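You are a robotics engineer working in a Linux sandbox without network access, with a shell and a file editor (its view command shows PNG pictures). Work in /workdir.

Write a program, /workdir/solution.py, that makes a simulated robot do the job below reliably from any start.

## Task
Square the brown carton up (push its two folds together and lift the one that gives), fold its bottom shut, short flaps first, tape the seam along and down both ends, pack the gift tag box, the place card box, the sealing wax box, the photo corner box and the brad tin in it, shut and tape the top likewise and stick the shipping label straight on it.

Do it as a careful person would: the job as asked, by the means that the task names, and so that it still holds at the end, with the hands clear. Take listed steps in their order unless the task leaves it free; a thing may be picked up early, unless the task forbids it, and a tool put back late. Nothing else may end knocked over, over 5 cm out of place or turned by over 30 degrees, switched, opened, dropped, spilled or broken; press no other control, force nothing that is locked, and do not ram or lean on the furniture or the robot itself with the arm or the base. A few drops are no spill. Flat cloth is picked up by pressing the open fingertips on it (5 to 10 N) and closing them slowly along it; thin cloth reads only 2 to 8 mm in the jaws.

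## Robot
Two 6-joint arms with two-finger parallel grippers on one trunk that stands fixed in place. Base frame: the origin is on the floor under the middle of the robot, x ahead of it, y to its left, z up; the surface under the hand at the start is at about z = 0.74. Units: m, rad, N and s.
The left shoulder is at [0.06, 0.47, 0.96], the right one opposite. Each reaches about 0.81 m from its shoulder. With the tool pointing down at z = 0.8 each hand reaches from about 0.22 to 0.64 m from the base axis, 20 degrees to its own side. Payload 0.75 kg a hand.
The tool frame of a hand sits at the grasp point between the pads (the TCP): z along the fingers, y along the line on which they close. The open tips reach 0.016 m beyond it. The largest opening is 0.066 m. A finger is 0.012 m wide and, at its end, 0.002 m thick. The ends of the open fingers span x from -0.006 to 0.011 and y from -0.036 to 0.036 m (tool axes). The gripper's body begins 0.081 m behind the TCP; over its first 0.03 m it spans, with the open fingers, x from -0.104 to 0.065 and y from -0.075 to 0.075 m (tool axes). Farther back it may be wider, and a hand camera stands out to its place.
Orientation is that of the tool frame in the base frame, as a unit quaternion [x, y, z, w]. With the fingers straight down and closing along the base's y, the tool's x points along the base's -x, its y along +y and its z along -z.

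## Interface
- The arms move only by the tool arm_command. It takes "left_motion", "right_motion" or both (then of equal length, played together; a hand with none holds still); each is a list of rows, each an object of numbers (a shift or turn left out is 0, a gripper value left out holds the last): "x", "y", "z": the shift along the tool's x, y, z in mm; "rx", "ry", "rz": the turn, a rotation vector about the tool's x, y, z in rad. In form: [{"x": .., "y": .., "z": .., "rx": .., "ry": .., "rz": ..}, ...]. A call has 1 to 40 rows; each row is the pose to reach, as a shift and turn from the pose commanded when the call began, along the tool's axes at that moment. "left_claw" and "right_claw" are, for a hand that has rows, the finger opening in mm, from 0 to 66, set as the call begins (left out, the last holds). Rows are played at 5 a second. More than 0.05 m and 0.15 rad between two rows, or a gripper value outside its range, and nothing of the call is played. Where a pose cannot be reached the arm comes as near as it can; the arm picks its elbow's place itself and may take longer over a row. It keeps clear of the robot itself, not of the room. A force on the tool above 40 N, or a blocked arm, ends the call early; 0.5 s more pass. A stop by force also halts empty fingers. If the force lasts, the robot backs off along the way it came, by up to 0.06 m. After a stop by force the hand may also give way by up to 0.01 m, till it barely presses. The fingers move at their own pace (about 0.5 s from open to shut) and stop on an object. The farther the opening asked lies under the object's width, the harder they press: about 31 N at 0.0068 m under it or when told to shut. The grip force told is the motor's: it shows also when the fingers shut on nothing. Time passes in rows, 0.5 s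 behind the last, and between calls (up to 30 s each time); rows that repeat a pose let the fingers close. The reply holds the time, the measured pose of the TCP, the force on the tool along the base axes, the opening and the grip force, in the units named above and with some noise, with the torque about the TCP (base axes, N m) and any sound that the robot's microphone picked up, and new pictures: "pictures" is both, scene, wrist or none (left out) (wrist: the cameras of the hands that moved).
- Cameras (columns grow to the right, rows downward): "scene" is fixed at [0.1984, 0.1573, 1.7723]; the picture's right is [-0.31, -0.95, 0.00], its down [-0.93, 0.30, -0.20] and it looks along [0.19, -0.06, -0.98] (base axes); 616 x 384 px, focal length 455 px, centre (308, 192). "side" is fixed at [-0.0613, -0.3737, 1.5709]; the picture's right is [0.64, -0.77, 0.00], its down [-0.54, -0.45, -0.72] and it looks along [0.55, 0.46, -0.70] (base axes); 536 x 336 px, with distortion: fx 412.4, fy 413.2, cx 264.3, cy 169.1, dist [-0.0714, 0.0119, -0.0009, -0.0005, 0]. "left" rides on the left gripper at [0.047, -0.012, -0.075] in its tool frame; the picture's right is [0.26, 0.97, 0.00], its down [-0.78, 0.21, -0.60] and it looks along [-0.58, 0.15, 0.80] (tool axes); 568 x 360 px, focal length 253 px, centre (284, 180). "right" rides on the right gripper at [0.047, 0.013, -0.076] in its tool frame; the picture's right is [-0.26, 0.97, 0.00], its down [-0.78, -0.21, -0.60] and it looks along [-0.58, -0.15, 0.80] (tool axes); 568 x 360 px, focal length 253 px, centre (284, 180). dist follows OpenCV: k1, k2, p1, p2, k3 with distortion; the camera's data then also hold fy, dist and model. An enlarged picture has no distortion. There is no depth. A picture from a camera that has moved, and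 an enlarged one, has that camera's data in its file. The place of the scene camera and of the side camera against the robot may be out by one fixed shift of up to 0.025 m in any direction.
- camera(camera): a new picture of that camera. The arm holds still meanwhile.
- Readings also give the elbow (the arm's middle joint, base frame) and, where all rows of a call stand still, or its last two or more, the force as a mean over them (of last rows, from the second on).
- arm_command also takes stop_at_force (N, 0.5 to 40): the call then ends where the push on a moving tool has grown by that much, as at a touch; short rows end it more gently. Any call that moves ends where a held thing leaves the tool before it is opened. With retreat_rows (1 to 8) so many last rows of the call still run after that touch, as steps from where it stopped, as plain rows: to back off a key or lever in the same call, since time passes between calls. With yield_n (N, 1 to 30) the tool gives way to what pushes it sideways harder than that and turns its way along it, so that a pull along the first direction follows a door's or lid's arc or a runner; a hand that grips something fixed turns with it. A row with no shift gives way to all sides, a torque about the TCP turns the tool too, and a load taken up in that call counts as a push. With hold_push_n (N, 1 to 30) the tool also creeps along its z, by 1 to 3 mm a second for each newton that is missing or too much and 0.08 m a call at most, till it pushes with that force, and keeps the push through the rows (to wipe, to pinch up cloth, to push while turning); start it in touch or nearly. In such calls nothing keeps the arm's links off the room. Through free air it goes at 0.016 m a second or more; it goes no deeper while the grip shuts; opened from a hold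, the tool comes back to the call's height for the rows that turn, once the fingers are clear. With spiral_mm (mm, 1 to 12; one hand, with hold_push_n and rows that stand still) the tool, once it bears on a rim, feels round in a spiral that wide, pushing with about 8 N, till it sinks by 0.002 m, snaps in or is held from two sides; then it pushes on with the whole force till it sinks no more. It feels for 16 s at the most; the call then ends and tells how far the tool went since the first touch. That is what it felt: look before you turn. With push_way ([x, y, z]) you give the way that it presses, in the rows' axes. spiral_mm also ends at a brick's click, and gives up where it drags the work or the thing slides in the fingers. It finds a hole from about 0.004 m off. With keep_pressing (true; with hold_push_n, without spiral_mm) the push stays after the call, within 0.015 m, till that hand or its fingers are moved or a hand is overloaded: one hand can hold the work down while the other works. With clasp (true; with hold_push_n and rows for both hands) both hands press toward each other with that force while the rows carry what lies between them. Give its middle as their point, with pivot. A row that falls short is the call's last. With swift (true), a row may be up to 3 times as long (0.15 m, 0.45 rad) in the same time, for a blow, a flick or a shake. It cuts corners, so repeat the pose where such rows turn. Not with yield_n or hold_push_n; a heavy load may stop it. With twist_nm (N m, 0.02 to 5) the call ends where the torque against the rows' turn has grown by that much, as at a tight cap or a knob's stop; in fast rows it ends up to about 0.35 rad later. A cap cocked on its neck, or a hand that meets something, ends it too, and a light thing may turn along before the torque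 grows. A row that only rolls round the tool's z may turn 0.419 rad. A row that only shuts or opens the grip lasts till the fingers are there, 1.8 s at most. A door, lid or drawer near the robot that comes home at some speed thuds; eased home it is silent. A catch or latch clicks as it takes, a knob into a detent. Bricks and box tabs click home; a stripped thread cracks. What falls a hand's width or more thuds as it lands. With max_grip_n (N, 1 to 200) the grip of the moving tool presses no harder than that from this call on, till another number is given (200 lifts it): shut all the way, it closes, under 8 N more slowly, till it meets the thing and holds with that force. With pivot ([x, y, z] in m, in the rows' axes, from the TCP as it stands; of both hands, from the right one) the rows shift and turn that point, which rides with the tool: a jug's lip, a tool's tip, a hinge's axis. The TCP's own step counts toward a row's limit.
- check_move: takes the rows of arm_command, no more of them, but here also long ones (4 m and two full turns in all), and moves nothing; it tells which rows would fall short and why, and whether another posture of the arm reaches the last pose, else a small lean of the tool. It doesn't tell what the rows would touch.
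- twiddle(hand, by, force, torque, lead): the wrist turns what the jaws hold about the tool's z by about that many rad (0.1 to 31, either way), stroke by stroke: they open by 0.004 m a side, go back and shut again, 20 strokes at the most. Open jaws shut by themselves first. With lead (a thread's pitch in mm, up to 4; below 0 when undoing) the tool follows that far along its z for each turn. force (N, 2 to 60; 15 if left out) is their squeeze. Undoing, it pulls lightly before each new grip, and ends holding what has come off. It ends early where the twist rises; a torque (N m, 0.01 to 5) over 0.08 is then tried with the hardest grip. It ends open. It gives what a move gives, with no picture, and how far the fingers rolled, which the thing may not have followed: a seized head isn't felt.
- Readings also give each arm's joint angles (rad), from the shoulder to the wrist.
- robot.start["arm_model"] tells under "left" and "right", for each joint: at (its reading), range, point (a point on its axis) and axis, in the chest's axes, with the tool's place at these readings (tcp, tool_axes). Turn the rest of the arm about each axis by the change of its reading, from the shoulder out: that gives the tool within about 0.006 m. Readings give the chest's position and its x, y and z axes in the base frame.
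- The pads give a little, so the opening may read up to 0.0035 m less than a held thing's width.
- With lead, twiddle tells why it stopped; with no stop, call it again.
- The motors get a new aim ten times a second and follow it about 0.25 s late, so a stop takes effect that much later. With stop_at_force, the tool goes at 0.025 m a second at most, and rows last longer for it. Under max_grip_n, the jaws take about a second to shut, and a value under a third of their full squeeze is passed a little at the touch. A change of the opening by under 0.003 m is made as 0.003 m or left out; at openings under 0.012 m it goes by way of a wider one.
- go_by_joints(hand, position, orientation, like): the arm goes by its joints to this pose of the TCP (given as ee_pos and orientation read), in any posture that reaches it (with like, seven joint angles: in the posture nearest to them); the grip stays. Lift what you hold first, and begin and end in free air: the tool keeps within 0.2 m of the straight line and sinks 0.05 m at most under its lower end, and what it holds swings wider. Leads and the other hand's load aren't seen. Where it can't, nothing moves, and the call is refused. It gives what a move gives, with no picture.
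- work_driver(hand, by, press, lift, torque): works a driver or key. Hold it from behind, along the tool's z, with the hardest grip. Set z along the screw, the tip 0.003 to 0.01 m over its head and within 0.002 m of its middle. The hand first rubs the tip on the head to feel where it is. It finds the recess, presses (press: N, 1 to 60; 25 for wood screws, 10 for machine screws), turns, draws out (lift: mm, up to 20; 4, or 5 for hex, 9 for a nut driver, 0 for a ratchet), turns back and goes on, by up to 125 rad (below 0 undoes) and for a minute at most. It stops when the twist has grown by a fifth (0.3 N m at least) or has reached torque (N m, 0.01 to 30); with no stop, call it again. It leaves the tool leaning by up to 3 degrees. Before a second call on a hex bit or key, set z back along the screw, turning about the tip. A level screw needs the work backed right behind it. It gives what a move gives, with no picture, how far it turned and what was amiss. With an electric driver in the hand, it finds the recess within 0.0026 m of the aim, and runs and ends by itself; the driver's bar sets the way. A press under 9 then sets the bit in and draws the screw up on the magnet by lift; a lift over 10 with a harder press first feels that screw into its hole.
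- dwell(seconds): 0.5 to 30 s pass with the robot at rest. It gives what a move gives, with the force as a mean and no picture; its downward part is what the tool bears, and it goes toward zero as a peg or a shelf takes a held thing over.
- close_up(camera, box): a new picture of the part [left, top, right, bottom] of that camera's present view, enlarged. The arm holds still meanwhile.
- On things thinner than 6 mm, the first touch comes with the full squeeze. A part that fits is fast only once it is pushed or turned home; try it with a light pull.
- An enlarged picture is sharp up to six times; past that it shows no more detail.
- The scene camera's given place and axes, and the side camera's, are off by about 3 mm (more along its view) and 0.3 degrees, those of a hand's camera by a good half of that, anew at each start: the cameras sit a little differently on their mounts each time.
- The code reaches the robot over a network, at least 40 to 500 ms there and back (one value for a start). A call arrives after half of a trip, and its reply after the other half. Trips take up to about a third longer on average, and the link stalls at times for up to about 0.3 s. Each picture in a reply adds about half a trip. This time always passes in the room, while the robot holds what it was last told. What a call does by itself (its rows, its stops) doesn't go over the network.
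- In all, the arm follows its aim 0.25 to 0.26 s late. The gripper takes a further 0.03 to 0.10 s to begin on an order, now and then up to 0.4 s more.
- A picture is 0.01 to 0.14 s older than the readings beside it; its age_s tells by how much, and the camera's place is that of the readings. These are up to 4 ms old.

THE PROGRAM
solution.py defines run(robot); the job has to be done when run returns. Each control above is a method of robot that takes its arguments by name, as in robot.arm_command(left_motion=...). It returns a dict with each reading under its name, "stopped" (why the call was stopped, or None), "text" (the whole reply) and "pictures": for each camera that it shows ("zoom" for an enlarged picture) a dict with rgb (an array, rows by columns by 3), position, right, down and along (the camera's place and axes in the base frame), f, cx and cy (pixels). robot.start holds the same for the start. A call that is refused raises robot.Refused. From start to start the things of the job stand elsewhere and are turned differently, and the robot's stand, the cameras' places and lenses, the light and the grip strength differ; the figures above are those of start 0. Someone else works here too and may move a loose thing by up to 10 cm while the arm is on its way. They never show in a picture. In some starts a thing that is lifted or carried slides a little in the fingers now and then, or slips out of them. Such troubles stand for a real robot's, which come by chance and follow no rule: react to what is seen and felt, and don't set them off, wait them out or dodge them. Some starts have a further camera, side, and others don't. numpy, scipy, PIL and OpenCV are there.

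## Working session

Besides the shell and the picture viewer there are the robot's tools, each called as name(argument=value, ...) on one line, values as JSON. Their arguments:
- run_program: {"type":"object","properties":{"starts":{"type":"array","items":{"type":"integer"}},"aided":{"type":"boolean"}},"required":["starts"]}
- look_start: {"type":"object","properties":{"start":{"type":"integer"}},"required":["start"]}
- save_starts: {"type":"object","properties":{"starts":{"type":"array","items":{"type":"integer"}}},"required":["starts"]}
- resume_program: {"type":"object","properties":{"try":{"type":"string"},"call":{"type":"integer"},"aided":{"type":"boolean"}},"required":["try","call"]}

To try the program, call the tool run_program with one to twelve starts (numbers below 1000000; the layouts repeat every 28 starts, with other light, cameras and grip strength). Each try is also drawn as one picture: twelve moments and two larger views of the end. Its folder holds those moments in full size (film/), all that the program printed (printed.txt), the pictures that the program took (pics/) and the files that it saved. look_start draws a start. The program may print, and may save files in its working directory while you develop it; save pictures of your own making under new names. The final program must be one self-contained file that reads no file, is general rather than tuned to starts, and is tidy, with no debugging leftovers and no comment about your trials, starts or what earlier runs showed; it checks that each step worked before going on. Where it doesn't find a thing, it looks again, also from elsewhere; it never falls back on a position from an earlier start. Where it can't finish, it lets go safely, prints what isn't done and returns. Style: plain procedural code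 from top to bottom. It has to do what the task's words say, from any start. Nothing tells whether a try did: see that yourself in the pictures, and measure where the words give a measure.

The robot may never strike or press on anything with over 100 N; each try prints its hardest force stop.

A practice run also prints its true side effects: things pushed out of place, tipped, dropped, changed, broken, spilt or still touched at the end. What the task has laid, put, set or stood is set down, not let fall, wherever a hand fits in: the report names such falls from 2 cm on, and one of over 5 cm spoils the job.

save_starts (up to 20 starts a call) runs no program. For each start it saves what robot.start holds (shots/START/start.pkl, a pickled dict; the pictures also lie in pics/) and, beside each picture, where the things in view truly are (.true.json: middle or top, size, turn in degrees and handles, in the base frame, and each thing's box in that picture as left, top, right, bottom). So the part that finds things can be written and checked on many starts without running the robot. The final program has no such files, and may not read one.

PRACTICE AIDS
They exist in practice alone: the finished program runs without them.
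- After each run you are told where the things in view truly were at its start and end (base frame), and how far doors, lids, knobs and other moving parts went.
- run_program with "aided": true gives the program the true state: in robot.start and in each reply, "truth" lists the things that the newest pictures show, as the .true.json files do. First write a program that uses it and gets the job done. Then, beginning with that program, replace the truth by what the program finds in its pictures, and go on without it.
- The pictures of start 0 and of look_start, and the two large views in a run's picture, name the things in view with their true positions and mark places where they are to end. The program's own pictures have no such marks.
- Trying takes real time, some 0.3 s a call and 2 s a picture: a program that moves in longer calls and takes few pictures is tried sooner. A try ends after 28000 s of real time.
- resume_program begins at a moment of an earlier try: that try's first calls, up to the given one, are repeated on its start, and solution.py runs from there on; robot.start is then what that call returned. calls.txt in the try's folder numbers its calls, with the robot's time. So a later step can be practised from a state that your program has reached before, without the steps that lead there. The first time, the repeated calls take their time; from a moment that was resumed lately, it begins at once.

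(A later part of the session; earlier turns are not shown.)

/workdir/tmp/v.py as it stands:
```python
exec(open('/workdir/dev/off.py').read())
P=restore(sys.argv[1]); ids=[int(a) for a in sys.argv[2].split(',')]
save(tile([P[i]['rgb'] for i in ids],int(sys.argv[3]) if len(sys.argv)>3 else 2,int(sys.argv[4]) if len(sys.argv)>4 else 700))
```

```bash
cd /workdir; ./lg 108; grep "tape gun scene" runs/108*/log.txt | awk 'NR%2==0'
```

```text
 384 resumed /workdir/runs/107_start17/marks/00383.7_turn_round.pkl 383.2
 384 MARK turn_round call 236 real 48
 389 carton 0 inverted [398 -32] 132.6 [86 91 84 90 90] m0.87 d [0 0] {'lb': 94, 'lw': 87, 'fb': 90, 'bb': 90, 'rb': 95}
 398 carton 1 inverted [441 -82] 43.0 [88 90 90 90 90] m0.91 d [ 43 -51] {'lb': 94, 'lw': 87, 'fb': 90, 'bb': 90, 'rb': 94}
 398 carton 2 inverted [441 -82] 43.0 [88 90 90 90 90] m0.91 d [0 0] {'lb': 94, 'lw': 87, 'fb': 90, 'bb': 90, 'rb': 94}
 408 carton 3 inverted [441 -82] 43.0 [87 90 90 90 90] m0.90 d [ 0 -1] {'lb': 94, 'fb': 90, 'bb': 90, 'rb': 94}
 417 carton 4 inverted [446 -69] -40.6 [88 90 90 90 90] m0.90 d [ 48 -38] {'lb': 94, 'fb': 90, 'bb': 90, 'rb': 94}
 417 carton 5 inverted [445 -68] -41.1 [88 90 90 90 90] m0.90 d [-1  1] {'lb': 94, 'fb': 90, 'bb': 90, 'rb': 94}
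 426 carton 6 inverted [446 -69] -41.1 [88 90 90 90 90] m0.90 d [0 0] {'lb': 94, 'lw': 87, 'fb': 90, 'bb': 90, 'rb': 94}
 435 carton 7 inverted [396 -34] -40.4 [87 90 90 90 79] m0.79 d [-2 -3] {'lb': 94, 'lw': 87, 'fb': 90, 'bb': 90, 'rb': 94}
 435 MARK lay_strip2 call 270 real 74
 435 tape gun scene 8 [ 560 -243] 7.2 m0.49
 435 tape gun scene 9 [ 560 -243] 7.2 m0.49
 464 carton 11 inverted [396 -34] 139.6 [87 90 82 90 90] m0.80 d [0 0] {'lb': 94, 'fb': 90, 'bb': 90, 'rb': 94}
 475 grip 12 F20 seat [-0.1  0.   1.4  1.2] w22.0 roller [-156    0   -3] true [0.2 0.1 1.7 3.4] [-156   -4   -3]
 483 watch F21 seat [-0.1  0.   1.4  1.2] w22.0 roller [-121    1  -33] true [0.5 0.1 1.6 2.7] [-120   -3  -32]
 491 grip 15 F20 seat [ 2.1 -0.  -0.4  2.8] w22.0 roller [-113   -8   39] true [ 1.  -0.4  1.5  3.5] [-114   -5   37]
 501 grip 17 F20 seat [ 2.1 -0.  -0.4  2.5] w22.0 roller [-69   1  63] true [ 1.4 -0.4  1.2  3.2] [-70   3  61]
 535 carton 21 inverted [396 -34] 139.1 [87 90 75 90 90] m0.79 d [0 0] 
 535 taped scene 22 1.00
 539 taped right 23 1.00
 542 MARK stand_upright call 336 real 135
 549 carton 24 inverted [397 -35] 138.6 [87 90 75 90 90] m0.80 d [ 1 -1] {'lb': 94, 'lw': 87, 'fb': 90, 'bb': 90, 'rb': 94}
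 558 carton 25 inverted [413   2] 94.5 [86 80 85 86 90] m0.89 d [13  0] {'lb': 94, 'lw': 87, 'fb': 90, 'bb': 90, 'rb': 94}
 561 carton 26 inverted [413   2] 94.2 [86 82 84 86 90] m0.89 d [0 0] {'lb': 94, 'lw': 87, 'fb': 90, 'bb': 90, 'rb': 94}
 570 carton 27 inverted [414   1] 94.0 [86 82 86 86 90] m0.90 d [14 -1] {'lb': 94, 'lw': 87, 'fb': 90, 'bb': 90, 'rb': 94}
 580 carton 28 inverted [415   1] 93.5 [86 82 83 84 90] m0.90 d [0 0] {'lb': 94, 'lw': 87, 'fb': 90, 'bb': 90, 'rb': 94}
 604 carton 29 lying [422   4] 89.8 [ 90 -14  -2   0   0] m0.82 d [2 1] 
 614 carton 30 lying [422   3] 89.8 [ 90 -13  -2   0   0] m0.82 d [0 0] {'lb': 93, 'lw': 87, 'bb': 90, 'rb': 93}
 639 carton 31 upright [399   1] 89.5 [ 92   1   0 -20   0] m0.72 d [-1 -1] 
 639 MARK pack call 389 real 177
 639 place card box scene 32 [568 291] 4.8 m0.41
 639 place card box scene 33 [568 291] 5.0 m0.53
 645 carton 34 upright [398   1] 89.8 [ 93   2   1 -22   0] m0.69 d [0 0] {'lw': 88, 'fb': 90, 'rb': 91}
 660 carton 35 upright [399  71] 92.3 [91 -1  0 -4  4] m0.86 d [ 3 -2] 
 663 place card box left 36 [573 291] 5.0 m0.44
 670 carton 37 upright [399  71] 92.3 [93 -2 -2 -4  0] m0.85 d [0 0] {'bb': 90, 'rb': 91}
 684 gift tag box scene 38 [564 380] -0.8 m0.71
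 684 gift tag box scene 39 [565 381] -1.2 m0.77
 695 carton 41 upright [399  70] 92.3 [92 -2 -1 -4  3] m0.75 d [ 0 -1] {'bb': 90, 'rb': 91}
 710 sealing wax box scene 42 [430 375] 5.0 m0.60
 710 sealing wax box scene 43 [430 376] 5.2 m0.71
 714 sealing wax box left 44 [429 376] 4.2 m0.49
 719 carton 45 upright [399  71] 92.3 [92  2 -1 -4  3] m0.63 d [0 1] {'rb': 90}
 731 photo corner box scene 46 [457 287] -1.8 m0.58
 731 photo corner box scene 47 [458 287] -1.0 m0.65
 735 photo corner box left 48 [456 287] -1.2 m0.71
 743 carton 49 upright [399  71] 92.6 [92 -1 -1 -4  0] m0.63 d [0 1] {'fb': 90, 'bb': 90, 'rb': 90}
 761 brad tin left 52 [377 284] 24.0 m0.25
 767 carton 53 upright [399  71] 92.6 [92 -1  0 -4  0] m0.57 d [0 0] {'fb': 90, 'bb': 90, 'rb': 90}
 779 carton 54 upright [399  70] 92.1 [92 -1 -1 -3  4] m0.60 d [ 0 -1] 
 779 MARK fold_shut2 call 483 real 240
 790 carton 55 upright [399  70] 92.6 [92 -2 -1 -4  4] m0.57 d [0 0] {'lw': 88, 'fb': 90, 'rb': 90}
 804 carton 56 upright [409  12] 134.3 [92  7  0 -2  0] m0.57 d [-1  3] 
 813 carton 57 upright [409  11] 134.3 [91  5  0 -1  0] m0.56 d [ 0 -1] {'lb': 90, 'lw': 87, 'rb': 90}
 824 STOP arm_command stopped in row 1 (left hand): the held thing left the tool; the commanded p l [350 101 811] F[ 3 -4  0] r [510 -35 818] F[8 6 2]
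 825 STOP go_by_joints stopped (left hand): the held thing left the tool; the commanded pose is no l [349 102 811] F[ 2 -1  2] r [510 -35 818] F[0 2 1]
 829 SHORT right hand out of reach, approached as far as the arm can: row 1 (row 1: the arm can't take that pose from thi
 840 carton 58 upright [411   8] 134.3 [90 -5 90 -1 90] m0.68 d [ 2 -2] 
 846 carton 59 upright [411  10] 133.8 [92 -4 90 -2 90] m0.68 d [0 2] {'lw': 88, 'fb': 90, 'bb': 90, 'lt': 82, 'rt': 94}
 852 STOP arm_command stopped in row 17 (right hand): the force on the tool passed its limit at 4 l [472  55 891] F[-3  2  0] r [374  -2 874] F[-2  2  0]
 853 FAILED fold_shut2 stopped in row 17 (right hand): the force on the tool passed its limit at 40 N ( ['fold_shut:1454', 'fold_long_flaps:1439', 'go:433', 'play:1982', 
 435 tape gun scene 9 [ 560 -243] 7.2 m0.49
 535 tape gun scene 20 [ 559 -243] 7.5 m0.97
```

```bash
cd /workdir; python3 tmp/v.py 108_start17 22,23,54,56,58,59 3 500; awk '$1>812' runs/108*/moves.txt
```

```text
 812.9 498 l [289 164 950] err [ 0.4  0.  -0.4] push [0. 0. 0.] F [-3.  4. -2.] w65.7
 812.9 498 r [ 569 -102  950] err [-0.8  3.6  0.5] push [0. 0. 0.] F [-9. -7. -0.] w65.7
 814.6 500 l [306 146 881] err [0.4 2.  0.4] push [0. 0. 0.] F [-1.  0.  3.] w65.7
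 814.6 500 r [552 -84 880] err [-1.7  0.4 -0.1] push [0. 0. 0.] F [3. 2. 6.] w65.4
 818.4 501 l [348 103 812] err [ 3.7 -1.7  4.6] push [0. 0. 0.] F [ 6. -7.  3.] w66.0
 818.4 501 r [510 -41 812] err [0.5 3.6 6.6] push [0. 0. 0.] F [3. 4. 8.] w65.7
 819.2 502 l [348 103 812] err [-1.   1.7 -0.8] push [0. 0. 0.] F [ 4. -5.  6.] w66.0
 819.2 502 r [510 -41 812] err [-1.8 -0.2 -2.9] push [0. 0. 0.] F [1. 3. 6.] w65.7
 820.0 503 l [348 103 812] err [ 0.2  1.2 -0.6] push [0. 0. 0.] F [-5. 10.  3.] w65.7
 820.0 503 r [510 -41 812] err [-2.1 -0.5 -1.8] push [0. 0. 0.] F [-4. -0. -4.] w66.0
 820.7 504 r [510 -41 812] err [0.8 0.8 1.3] push [0. 0. 0.] F [-2. -0. -4.] w66.0
 822.5 505 l [348 103 812] err [ 1.2 -0.9 -0.2] push [0. 0. 0.] F [ 3. -3.  5.] w17.0
 822.5 505 r [510 -41 812] err [-2.1  8.   6.4] push [0. 0. 0.] F [ 1.  6. -0.] w21.4
 827.2 510 l [348 103 812] err [ 1.3 -0.6  0.7] push [0. 0. 0.] F [  8. -12.  -3.] w11.8
 827.2 510 r [510 -41 812] err [-0.2  6.6  6.6] push [0. 0. 0.] F [2. 4. 8.] w21.1
 827.2 510 l [348 103 812] err [ 1.3 -0.6  0.7] push [0. 0. 0.] F [  8. -12.  -3.] w11.8
 827.2 510 r [510 -41 812] err [-0.2  6.6  6.6] push [0. 0. 0.] F [2. 4. 8.] w21.1
 831.2 514 l [348 103 812] err [ 0.1 -0.2  0. ] push [0. 0. 0.] F [-0.  2.  0.] w66.0
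 831.2 514 r [510 -41 812] err [-1.9  2.1 -0.2] push [0. 0. 0.] F [0. 1. 4.] w66.0
 831.2 514 l [348 103 812] err [ 0.1 -0.2  0. ] push [0. 0. 0.] F [-0.  2.  0.] w66.0
 831.2 514 r [510 -41 812] err [-1.9  2.1 -0.2] push [0. 0. 0.] F [0. 1. 4.] w66.0
 833.4 515 l [348 103 951] err [ 0.4 -0.4  0.3] push [0. 0. 0.] F [-0. -1. -6.] w66.0
 833.4 515 r [510 -41 950] err [1.1 0.5 1.2] push [0. 0. 0.] F [-0. -1. -8.] w66.0
 846.1 522 l [497  92 961] err [ 0.3 -0.7 -0.6] push [0. 0. 0.] F [-18.   8.  -2.] w0.0
 846.1 522 r [325 -75 960] err [-1.   1.  -3.1] push [0. 0. 0.] F [4. 0. 4.] w0.0
 847.9 524 l [482  78 899] err [ 0.2  0.7 -3.1] push [0. 0. 0.] F [ 2. -0.  4.] w0.0
 847.9 524 r [339 -61 898] err [-2.7 -0.4 -3.5] push [0. 0. 0.] F [-2. -4.  4.] w0.0
```

View /workdir/tmp/a.png

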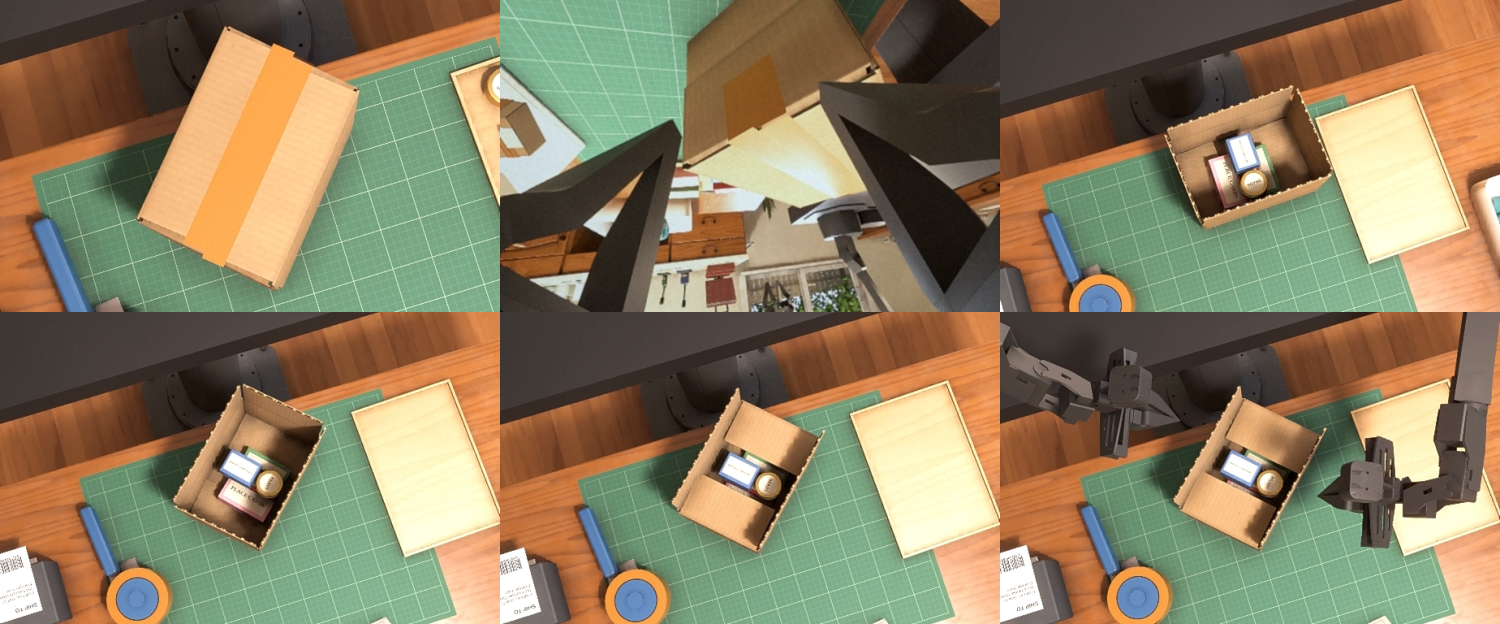

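```bash
cd /workdir; ls; wc -l src/*.py dev/*.py; cat mk
```

```text
__pycache__
dev
lg
mk
pics
runs
sh
shots
solution.py
src
start0
tmp
   195 src/p1_core.py
   336 src/p2_motion.py
   275 src/p3_camera.py
   295 src/p4_seeing.py
   260 src/p5_carton.py
    95 src/p6_flaps.py
   287 src/p7_taping.py
   170 src/p8_packing.py
    19 src/p9_run.py
   104 dev/dbg.py
    27 dev/e1.py
    27 dev/e2.py
     6 dev/ed.py
    48 dev/grid.py
    26 dev/lay.py
   274 dev/lib.py
    93 dev/lib0.py
    12 dev/mont.py
    46 dev/off.py
    77 dev/steps.py
    24 dev/vis.py
  2696 total
#!/bin/bash
# ./mk final | ./mk [try stage] [until]   (dev build)
cd /workdir
if [ "$1" = final ]; then cat src/p*.py > solution.py
else cat src/p*.py dev/dbg.py > solution.py; [ -f tmp/extra.py ] && cat tmp/extra.py >> solution.py; echo "RESUME = ('$1', '$2'); UNTIL = '$3'" >> solution.py
 [ -n "$2" ] && grep "MARK $2 " runs/$1/log.txt; fi
python3 -m py_compile solution.py && python3 -m pyflakes solution.py 2>/dev/null | grep -v "imported but unused\|redefinition" | head; true
```

```bash
cd /workdir; cat src/p1_core.py src/p2_motion.py
```

```text
"""Square a carton up, tape its bottom, pack it, tape its top and label it, with two arms."""
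import cv2
import numpy as np
from scipy import ndimage
from scipy.optimize import minimize
from scipy.spatial.transform import Rotation


class Failed(Exception):
    """A step could not be done as planned."""


# ------------------------------------------------------------------ geometry

X, Y, Z = np.eye(3)
DEG = np.pi / 180
TABLE = 0.74


def unit(v):
    return np.asarray(v, float) / np.linalg.norm(v)


def rot(axis, angle):
    """The turn about a unit axis."""
    x, y, z = axis
    K = np.array([[0, -z, y], [z, 0, -x], [-y, x, 0]])
    return np.eye(3) + np.sin(angle) * K + (1 - np.cos(angle)) * K @ K


def turn_by(v):
    return Rotation.from_rotvec(v).as_matrix()


def turn_of(R):
    return Rotation.from_matrix(R).as_rotvec()


def frame(z, x):
    """Axes with this z, and with x as near as can be to the given one."""
    z = unit(z)
    x = unit(x - z * (z @ x))
    return np.c_[x, np.cross(z, x), z]


def pose(p, R=np.eye(3)):
    T = np.eye(4)
    T[:3, :3], T[:3, 3] = R, p
    return T


def inverse(T):
    return pose(-T[:3, :3].T @ T[:3, 3], T[:3, :3].T)


def apply(T, points):
    return np.asarray(points, float) @ T[:3, :3].T + T[:3, 3]


def shifted(T, d):
    return pose(T[:3, 3] + d, T[:3, :3])


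def between(A, B, t):
    return pose(A[:3, 3] + t * (B[:3, 3] - A[:3, 3]), A[:3, :3] @ turn_by(t * turn_of(A[:3, :3].T @ B[:3, :3])))


def gap(A, B):
    """Distance and angle between two poses."""
    return np.linalg.norm(B[:3, 3] - A[:3, 3]), np.arccos(np.clip((np.sum(A[:3, :3] * B[:3, :3]) - 1) / 2, -1, 1))


def heading(degrees):
    return np.array([np.cos(degrees * DEG), np.sin(degrees * DEG), 0])


def bearing(v):
    return np.arctan2(v[1], v[0]) / DEG


def wrap(value, period):
    return (value + period / 2) % period - period / 2


def placed(spot, z=0.0):
    """The frame of a thing that stands at spot = (x, y, turn in degrees)."""
    return pose([spot[0], spot[1], z], rot(Z, spot[2] * DEG))


def tool(azimuth, tilt, roll=0):
    """Tool axes: the fingers lean by tilt from straight down toward azimuth; with no roll they close level."""
    return rot(Z, azimuth * DEG) @ rot(Y, np.pi - tilt * DEG) @ rot(Z, roll * DEG)


def tip(p, R):
    """The tool pose that puts the fingertips at p."""
    return pose(p - 0.016 * R[:, 2], R)


def touch(p, R):
    """The tool pose that puts the shut fingertips over p, with their lowest corner at its height."""
    return tip(p - (corners((-0.004, 0.008), (-0.002, 0.002), (0,)) @ R[2]).min() * Z, R)


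def corners(x, y, z):
    return np.array([[a, b, c] for a in x for b in y for c in z], float)


def shell(x, y, z, step=0.02):
    """Points all over the faces of a box."""
    grid = corners(*[np.linspace(a, b, int(np.ceil((b - a) / step)) + 1) for a, b in (x, y, z)])
    return grid[np.isin(grid[:, 0], x) | np.isin(grid[:, 1], y) | np.isin(grid[:, 2], z)]


# ------------------------------------------------------------------ kinematics

SIDE = {'left': 1, 'right': -1}
SHOULDER = {hand: np.array([0.06, 0.47 * side, 0.96]) for hand, side in SIDE.items()}
UPPER, FORE, HAND, UPRIGHT = 0.3058, 0.3, 0.1998, 1.3748
LIMITS = np.array([[-3.054, 3.054], [-1.815, 1.221], [0.035, 3.106], [-3.054, 3.054], [-1.832, 2.199], [-3.054, 3.054]])
FLANGE = rot(Y, np.pi / 2)
MOUNT = {hand: np.eye(4) for hand in SIDE}      # how each arm truly stands against its drawing


def links(hand, q):
    """A point on each joint's axis, the axes, and the tool's pose, as the robot itself reckons them."""
    m, shoulder = -SIDE[hand], SHOULDER[hand]
    A = rot(Z, m * q[0])
    elbow = shoulder + A @ rot(Y, q[1] - UPRIGHT)[:, 0] * UPPER
    B = A @ rot(Y, q[1] + q[2] - np.pi / 2)
    wrist = elbow + B[:, 0] * FORE
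    C = B @ rot(X, m * q[3]) @ rot(Y, q[4])
    R = C @ rot(X, m * q[5]) @ FLANGE
    points = np.array([shoulder, shoulder, elbow, wrist, wrist, wrist])
    axes = np.array([m * Z, A[:, 1], A[:, 1], m * B[:, 0], C[:, 1], m * C[:, 0]])
    return points, axes, pose(wrist + R[:, 2] * HAND, R)


def nominal(hand, q):
    return links(hand, q)[2]


def forward(hand, q):
    return MOUNT[hand] @ nominal(hand, q)


def wrist_of(T):
    return T[:3, 3] - T[:3, 2] * HAND


def postures(hand, T):
    """Both sets of joint angles that give this pose; none where it is out of reach."""
    m, T = -SIDE[hand], inverse(MOUNT[hand]) @ T
    d = wrist_of(T) - SHOULDER[hand]
    r = np.linalg.norm(d)
    if not 0.05 < r < UPPER + FORE - 0.001:
        return []
    yaw, rise = np.arctan2(d[1], d[0]), np.arcsin(d[2] / r)
    lift = UPRIGHT - rise - np.arccos((UPPER ** 2 + r * r - FORE ** 2) / (2 * UPPER * r))
    bend = np.pi / 2 - rise + np.arccos((FORE ** 2 + r * r - UPPER ** 2) / (2 * FORE * r)) - lift
    M = (rot(Z, yaw) @ rot(Y, lift + bend - np.pi / 2)).T @ T[:3, :3] @ FLANGE.T
    pitch = np.arccos(np.clip(M[0, 0], -1, 1))
    return [np.array([m * yaw, lift, bend, m * np.arctan2(s * M[1, 0], -s * M[2, 0]), s * pitch,
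                      m * np.arctan2(s * M[0, 1], s * M[0, 2])]) for s in (1, -1)]


def nearest(hand, T, near):
    """The joint angles for this pose that follow on from near."""
    found = postures(hand, T)
    if not found:
        raise Failed(f'the {hand} hand cannot reach {np.round(T[:3, 3], 2)}')
    for q in found:
        q[[3, 5]] = near[[3, 5]] + wrap(q - near, 2 * np.pi)[[3, 5]]
    return min(found, key=lambda q: np.abs(q - near).sum())


def slack(q):
    """How far the joints are from their ends."""
    return min((q - LIMITS[:, 0]).min(), (LIMITS[:, 1] - q).min())


def hand_points(hand, opening):
    """Points on the outside of a hand, in its tool frame: rail, two cameras, motor, wrist and fingers."""
    y = -0.012 * SIDE[hand]
    parts = [shell((-0.022, 0.022), (-0.075, 0.075), (-0.1, -0.072), 0.03),
             shell((0.036, 0.062), (y - 0.018, y + 0.018), (-0.09, -0.066), 0.04),
             shell((-0.098, -0.065), (-0.022, 0.022), (-0.135, -0.098), 0.04),
             shell((-0.122, -0.098), (-0.022, 0.022), (-0.135, -0.115), 0.05),
             shell((-0.07, 0.036), (-0.03, 0.03), (-0.15, -0.113), 0.04),
             shell((-0.035, 0.035), (-0.035, 0.035), (-0.235, -0.15), 0.04)]
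    for z in (0.0, -0.015, -0.03, -0.046, -0.06):
        t = min(1, (0.016 - z) / 0.062)
        outer = opening / 2 + 0.002 + 0.023 * t
        parts.append(corners((-0.004 - 0.023 * t, 0.008 + 0.019 * t), (-outer, outer), (z,)))
    return np.vstack(parts)


# ------------------------------------------------------------------ the arms

STATE = {}      # the robot, its newest readings and the scene camera
ARM = {}        # for each hand: calibration, aim, command and what it bears
BLOCKS = {}     # for each thing, the boxes that the hands keep clear of

HOME = np.array([-0.85, -0.3, 2.0, 0.0, 1.25, 0.0])
STIFFNESS = np.array([110, 106, 150, 30, 60, 20.])
# A joint's lag in degrees: constant, per N m of weight, friction, and friction per N m.
LAG = np.array([[0.05, 0, 0.15, 0], [0.2, 0.1, 0.5, 0.068], [0.15, 0.025, 0.4, 0.016],
                [0, 0.2, 0.2, 0], [0, 0.2, 0.22, 0], [0, 0, 0.25, 0]])
LAG_SPREAD = np.array([[0.1, 0, 0.05, 0], [0.2, 0.06, 0.1, 0.015], [0.2, 0.04, 0.1, 0.01],
                       [0.15, 0.2, 0.08, 0], [0.15, 0.2, 0.08, 0], [0.2, 0, 0.1, 0]])
FINGERTIP = np.array([0, 0, 0.016])
NO_FORCE = (FINGERTIP, np.zeros(3))


def call(control, **arguments):
    reply = getattr(STATE['robot'], control)(**arguments)
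    STATE['readings'].update(reply)
    return reply


def joints(hand):
    return np.delete(STATE['readings'][hand + '_joint angles'], 2)


def width(hand):
    return STATE['readings'][hand + '_width']


def actual(hand):
    """Where the tool truly is: the joint readings, put right by the calibration."""
    return forward(hand, joints(hand) + ARM[hand]['offset'])


def aim(hand):
    return forward(hand, ARM[hand]['q'])


def begin(robot):
    STATE.update(robot=robot, readings=dict(robot.start))
    for hand in SIDE:
        q = joints(hand)
        ARM[hand] = dict(offset=np.zeros(6), q=q, way=np.zeros(6), bias=np.zeros(6), lag=LAG.copy(), seen=[],
                         command=nominal(hand, q), load=NO_FORCE, push=NO_FORCE, held=np.zeros((0, 3)), opening=0.066)
    BLOCKS['table'] = [((0.9, 0, 0), 0.8, 2.0, TABLE)]
    BLOCKS['trunk'] = [((-0.2, 0, 0), 0.37, 0.62, 0.833)] + [((*s[:2], 0), 0.075, 0.075, 1.0) for s in SHOULDER.values()]


def distance(points, spot, a, b, top):
    """The least distance of the points from a box that stands at a spot, with this half length, half width and top."""
    p = (points - [spot[0], spot[1], top]) @ rot(Z, spot[2] * DEG)
    d = np.c_[np.abs(p[:, 0]) - a, np.abs(p[:, 1]) - b, p[:, 2]]
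    return (np.linalg.norm(np.maximum(d, 0), axis=1) + np.minimum(d.max(1), 0)).min()


def clearance(points, skip=()):
    """The least distance of the points from the known things."""
    return min(distance(points, *box) for name, boxes in BLOCKS.items() if name not in skip for box in boxes)


def room(hand, poses, opening=None, skip=()):
    """The least clearance of a hand, with what it holds, over these poses."""
    points = np.vstack([hand_points(hand, ARM[hand]['opening'] if opening is None else opening), ARM[hand]['held']])
    return clearance(np.vstack([apply(T, points) for T in poses]), skip)


def torques(hand, q):
    """The joint torques from the arm's own weight, and those from what the hand bears and pushes."""
    points, axes, T = links(hand, q)

    def of(p, force):
        return np.einsum('ij,ij->i', np.cross(p - points, force), axes)

    own = (of(points[0] + 0.7 * (points[2] - points[0]), -7.8 * Z) * [1, 1, 0, 0, 0, 0]
           + of((points[2] + points[3]) / 2, -10.9 * Z) * [1, 1, 1, 0, 0, 0] + of(apply(T, [-0.013, 0, -0.115]), -11 * Z))
    return own, sum(of(apply(T, p), -force) for p, force in (ARM[hand]['load'], ARM[hand]['push']))


def lag_terms(hand):
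    arm = ARM[hand]
    own, outer = torques(hand, arm['q'])
    return np.c_[np.ones(6), own, -arm['way'], -arm['way'] * np.abs(own + outer)], outer / STIFFNESS


def command_for(hand, q):
    """Take q as the new aim and give the joint angles to ask for, allowing for sag, friction and pushing."""
    arm = ARM[hand]
    arm['way'] = np.clip(arm['way'] + (q - arm['q']) / (0.25 * DEG), -1, 1)
    arm['q'] = q
    terms, give = lag_terms(hand)
    return q - arm['offset'] - (terms * arm['lag']).sum(1) * DEG - give + arm['bias']


def learn_lag(hand, before, asked):
    """Refit the lag of the joints that have just made a free move."""
    arm = ARM[hand]
    if arm['push'][1].any():
        return
    q = joints(hand)
    terms, give = lag_terms(hand)
    error = (q - asked - give) / DEG
    usable = (np.abs(q - before) > 0.7 * DEG) & (np.abs(arm['way']) > 0.99) & (np.abs(error - (terms * arm['lag']).sum(1)) < 1.5)
    usable[[3, 5]] &= abs(q[4]) > 0.3
    arm['seen'] = arm['seen'][-99:] + [(terms * usable[:, None], error * usable)]
    weight = 4 * 0.97 ** np.arange(len(arm['seen']))[::-1]
    for j in range(6):
        A = np.array([t[j] for t, _ in arm['seen']])
        left = (np.array([e[j] for _, e in arm['seen']]) - A @ LAG[j]) * weight
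        A = A * LAG_SPREAD[j] * weight[:, None]
        arm['lag'][j] = LAG[j] + LAG_SPREAD[j] * np.linalg.solve(A.T @ A + np.eye(4), A.T @ left)


def push(hand, force, at=FINGERTIP):
    """From the next move on, the hand presses with this force at this point of the tool."""
    ARM[hand]['push'] = (np.asarray(at, float), np.asarray(force, float))


def hop(hand, q, last_resort=False):
    """Go to these joint angles in one move by the joints."""
    arm = ARM[hand]
    kept, before = dict(arm), joints(hand)
    arm['bias'] = np.zeros(6)
    asked = np.clip(command_for(hand, q), LIMITS[:, 0] + 0.01, LIMITS[:, 1] - 0.01)
    T = nominal(hand, asked)
    try:
        reply = call('go_by_joints', hand=hand, position=T[:3, 3].tolist(), like=np.insert(asked, 2, 0).tolist(),
                     orientation=Rotation.from_matrix(T[:3, :3]).as_quat().tolist())
    except STATE['robot'].Refused:
        arm.update(kept)
        if np.abs(q - arm['q']).max() < 0.3:
            if last_resort:
                raise Failed(f'the {hand} arm found no way') from None
            return play({hand: np.linspace(arm['q'], q, 5)[1:]})
        hop(hand, (arm['q'] + q) / 2, last_resort)
        return hop(hand, q, last_resort)
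    arm['command'] = T
    if reply['stopped']:
        halted(hand)
        if 'held thing' not in reply['stopped']:
            raise Failed(reply['stopped'])
        return hop(hand, q, last_resort)
    learn_lag(hand, before, asked)


def halted(hand):
    """After a stop, the aim is where the arm has come to."""
    q = joints(hand)
    ARM[hand].update(q=q + ARM[hand]['offset'], way=np.zeros(6), command=nominal(hand, q))


def travel(hand, goal, skip=()):
    """Go to these joint angles through free air, raising the arm on the way as far as it needs."""
    start = ARM[hand]['q']
    ways = []
    for lift in (0, 0.15, 0.3, 0.5, 0.7):
        up = np.array([0, lift, 0, 0, 0, 0])
        stops = [start, start - up, goal - up, goal] if lift else [start, goal]
        path = np.vstack([np.linspace(a, b, int(np.abs(b - a).max() / 0.08) + 2) for a, b in zip(stops, stops[1:])])
        free = room(hand, [forward(hand, q) for q in path], skip=skip)
        ways.append((free - 0.01 * lift, stops))
        if free > min(0.04, room(hand, [aim(hand), forward(hand, goal)], skip=skip) - 0.004):
            break
    stops = max(ways, key=lambda way: way[0])[1]
    for a, b in zip(stops, stops[1:]):
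        for q in np.linspace(a, b, int(np.abs(b - a).max() / 1.8) + 2)[1:]:
            hop(hand, q)


def play(paths, hold=0, **options):
    """Follow joint paths of equal length by rows, with one hand or both."""
    paths = {hand: list(path) + [path[-1]] * hold for hand, path in paths.items()}
    before = {hand: joints(hand) for hand in paths}
    rows = {hand: [ARM[hand]['command']] for hand in paths}
    count = len(next(iter(paths.values())))
    for i in range(count):
        asked = {hand: command_for(hand, path[i]) for hand, path in paths.items()}
        ends = {hand: nominal(hand, q) for hand, q in asked.items()}
        n = 1 + int(max(np.max(np.divide(gap(rows[hand][-1], T), (0.048, 0.145))) for hand, T in ends.items()))
        for hand, T in ends.items():
            rows[hand] += [between(rows[hand][-1], T, (k + 1) / n) for k in range(n)]
    for first in range(1, len(next(iter(rows.values()))), 40):
        motions = {}
        for hand in paths:
            steps = [inverse(ARM[hand]['command']) @ T for T in rows[hand][first:first + 40]]
            motions[hand + '_motion'] = [dict(zip(('x', 'y', 'z', 'rx', 'ry', 'rz'),
                                                  np.r_[1000 * D[:3, 3], turn_of(D[:3, :3])].tolist())) for D in steps]
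        reply = call('arm_command', **motions, **options)
        for hand in paths:
            ARM[hand]['command'] = rows[hand][first:first + 40][-1]
        STATE['sounds'] = STATE.get('sounds', '') + ' '.join(s for s in reply['text'].split('\n') if s.startswith('heard'))
        if reply['stopped'] or 'short by' in reply['text']:
            return carry_on(paths, reply['stopped'], options)
    for hand in paths:
        learn_lag(hand, before[hand], asked[hand])


def carry_on(paths, stopped, options):
    """After a call has ended early: give up if a hand met something, else take up the paths again."""
    for hand in paths:
        halted(hand)
    if stopped and 'held thing' not in stopped:
        for hand in paths:
            push(hand, np.zeros(3))
            hop(hand, ARM[hand]['q'], True)
        raise Failed(stopped)
    apart = sum(np.array([np.add(*gap(aim(hand), forward(hand, q))) for q in path]) for hand, path in paths.items())
    nearest_row = min(int(np.argmin(apart)) + 1, len(apart) - 1)
    for hand, path in paths.items():
        hop(hand, path[nearest_row], True)
    if nearest_row + 1 < len(apart):
        play({hand: path[nearest_row + 1:] for hand, path in paths.items()}, **options)


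def trace(starts, ways, step=0.03, turn=0.1):
    """Joint paths, in time with each other, along straight lines through the poses of each hand."""
    count = max(len(way) for way in ways.values())
    ways = {hand: [forward(hand, starts[hand])] + list(way) + [way[-1]] * (count - len(way)) for hand, way in ways.items()}
    paths = {hand: [starts[hand]] for hand in ways}
    for i in range(count):
        n = 1 + int(max(np.max(np.divide(gap(way[i], way[i + 1]), (step, turn))) for way in ways.values()) - 1e-3)
        for hand, way in ways.items():
            for k in range(n):
                paths[hand].append(nearest(hand, between(way[i], way[i + 1], (k + 1) / n), paths[hand][-1]))
    return {hand: np.array(path[1:]) for hand, path in paths.items()}


def go(step=0.03, turn=0.1, hold=0, **ways):
    """Move the named hands along straight lines to a pose, or through a list of poses."""
    ways = {hand: [way] if isinstance(way, np.ndarray) else way for hand, way in ways.items()}
    paths = trace({hand: ARM[hand]['q'] for hand in ways}, ways, step, turn)
    for hand, path in paths.items():
        if min(slack(q - ARM[hand]['offset']) for q in path) < 0:
            raise Failed(f'a joint of the {hand} arm would come to its end')
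    play(paths, hold)


def together(stations):
    """Turn a list of {hand: pose} into {hand: list of poses}."""
    return {hand: [station[hand] for station in stations] for hand in stations[0]}


def ease(hand, way):
    """The best posture to begin this way in, and how well the arm gets through it: below 0, it doesn't."""
    stretch = 6 * (0.598 - max(np.linalg.norm(wrist_of(T) - SHOULDER[hand]) for T in way))
    options = []
    for start in postures(hand, way[0]):
        try:
            path = trace({hand: start}, {hand: way}, 0.06, 0.25)[hand]
        except Failed:
            break
        score = min(min(slack(q - ARM[hand]['offset']) for q in path) - 0.04, np.abs(path[:, 4]).min() - 0.15, stretch, 0.25)
        options.append((score - 0.003 * np.abs(start - ARM[hand]['q']).max(), start))
    return max(options, key=lambda option: option[0], default=(min(stretch, -0.04), None))


def spare(hand, way, opening=None, skip=()):
    """How much a hand has to spare on this way, in its joints and in room: below 0, it doesn't get through."""
    return min(ease(hand, way)[0], 8 * room(hand, way, opening, skip))


def choose(hand, ways, opening=None, skip=(), enough=0.08):
    """The first of these ways that the hand has enough to spare on, else the best of them."""
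    rated = []
    for way in ways:
        rated.append((spare(hand, way, opening, skip), way))
        if rated[-1][0] >= enough:
            break
    return max(rated, key=lambda option: option[0])[1]


def best_plan(margins, starts, steps):
    """The values that leave the most to spare in all the margins, searched from the best of the starts."""
    def tightness(x):
        return np.log(np.exp(-np.clip(margins(x), -2, 2) / 0.02).sum())

    start = np.array(min(starts, key=tightness), float)
    simplex = start + np.vstack([np.zeros(len(steps)), np.diag(steps)])
    return minimize(tightness, start, method='Nelder-Mead', options=dict(initial_simplex=simplex, maxfev=25 * len(steps))).x


def approach(hand, way, opening=None, skip=()):
    """Travel to the first of these poses, in a posture from which the others can be reached."""
    start = ease(hand, way)[1]
    if start is None:
        raise Failed(f'the {hand} hand cannot reach {np.round(way[0][:3, 3], 2)}')
    travel(hand, start, skip)
    if opening is not None:
        jaws(**{hand: opening})


def settle(*hands):
    """Take out what is left between aim and actual place."""
    for _ in range(3):
        off = [hand for hand in hands if gap(actual(hand), aim(hand))[0] > 0.0015]
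        if not off:
            return
        for hand in off:
            arm = ARM[hand]
            error = arm['q'] - joints(hand) - arm['offset']
            error = np.clip(error, -DEG, DEG) * (np.abs(error) > 0.1 * DEG)
            arm['bias'] = arm['bias'] + error
            arm['way'] = np.where(error != 0, np.sign(error), arm['way'])
        play({hand: [ARM[hand]['q']] for hand in off})


def let_down(step, **goals):
    """Come down to these poses; the last few millimetres by the shoulders alone, which stop the most exactly."""
    levers = {hand: np.linalg.norm((T[:3, 3] - SHOULDER[hand])[:2]) for hand, T in goals.items()}
    for hand, lever in levers.items():
        ARM[hand]['bias'] = ARM[hand]['bias'] - np.eye(6)[1] * 0.003 / lever
    go(step, **goals)
    for _ in range(3):
        over = {hand: (apply(actual(hand), FINGERTIP) - apply(T, FINGERTIP))[2] for hand, T in goals.items()}
        high = [hand for hand in goals if over[hand] > 0.0006]
        if not high:
            return
        for hand in high:
            ARM[hand]['bias'] = ARM[hand]['bias'] + np.eye(6)[1] * min(over[hand], 0.005) / levers[hand]
        play({hand: [ARM[hand]['q']] for hand in high})


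def jaws(**openings):
    """Set the named hands' openings, in m."""
    for hand, opening in openings.items():
        ARM[hand]['opening'] = opening
    play({hand: [ARM[hand]['q']] for hand in openings}, 2, **{hand + '_claw': 1000 * w for hand, w in openings.items()})


def park(*hands):
    for hand in hands or SIDE:
        if np.abs(ARM[hand]['q'] - HOME).max() > 0.01:
            travel(hand, HOME)
```

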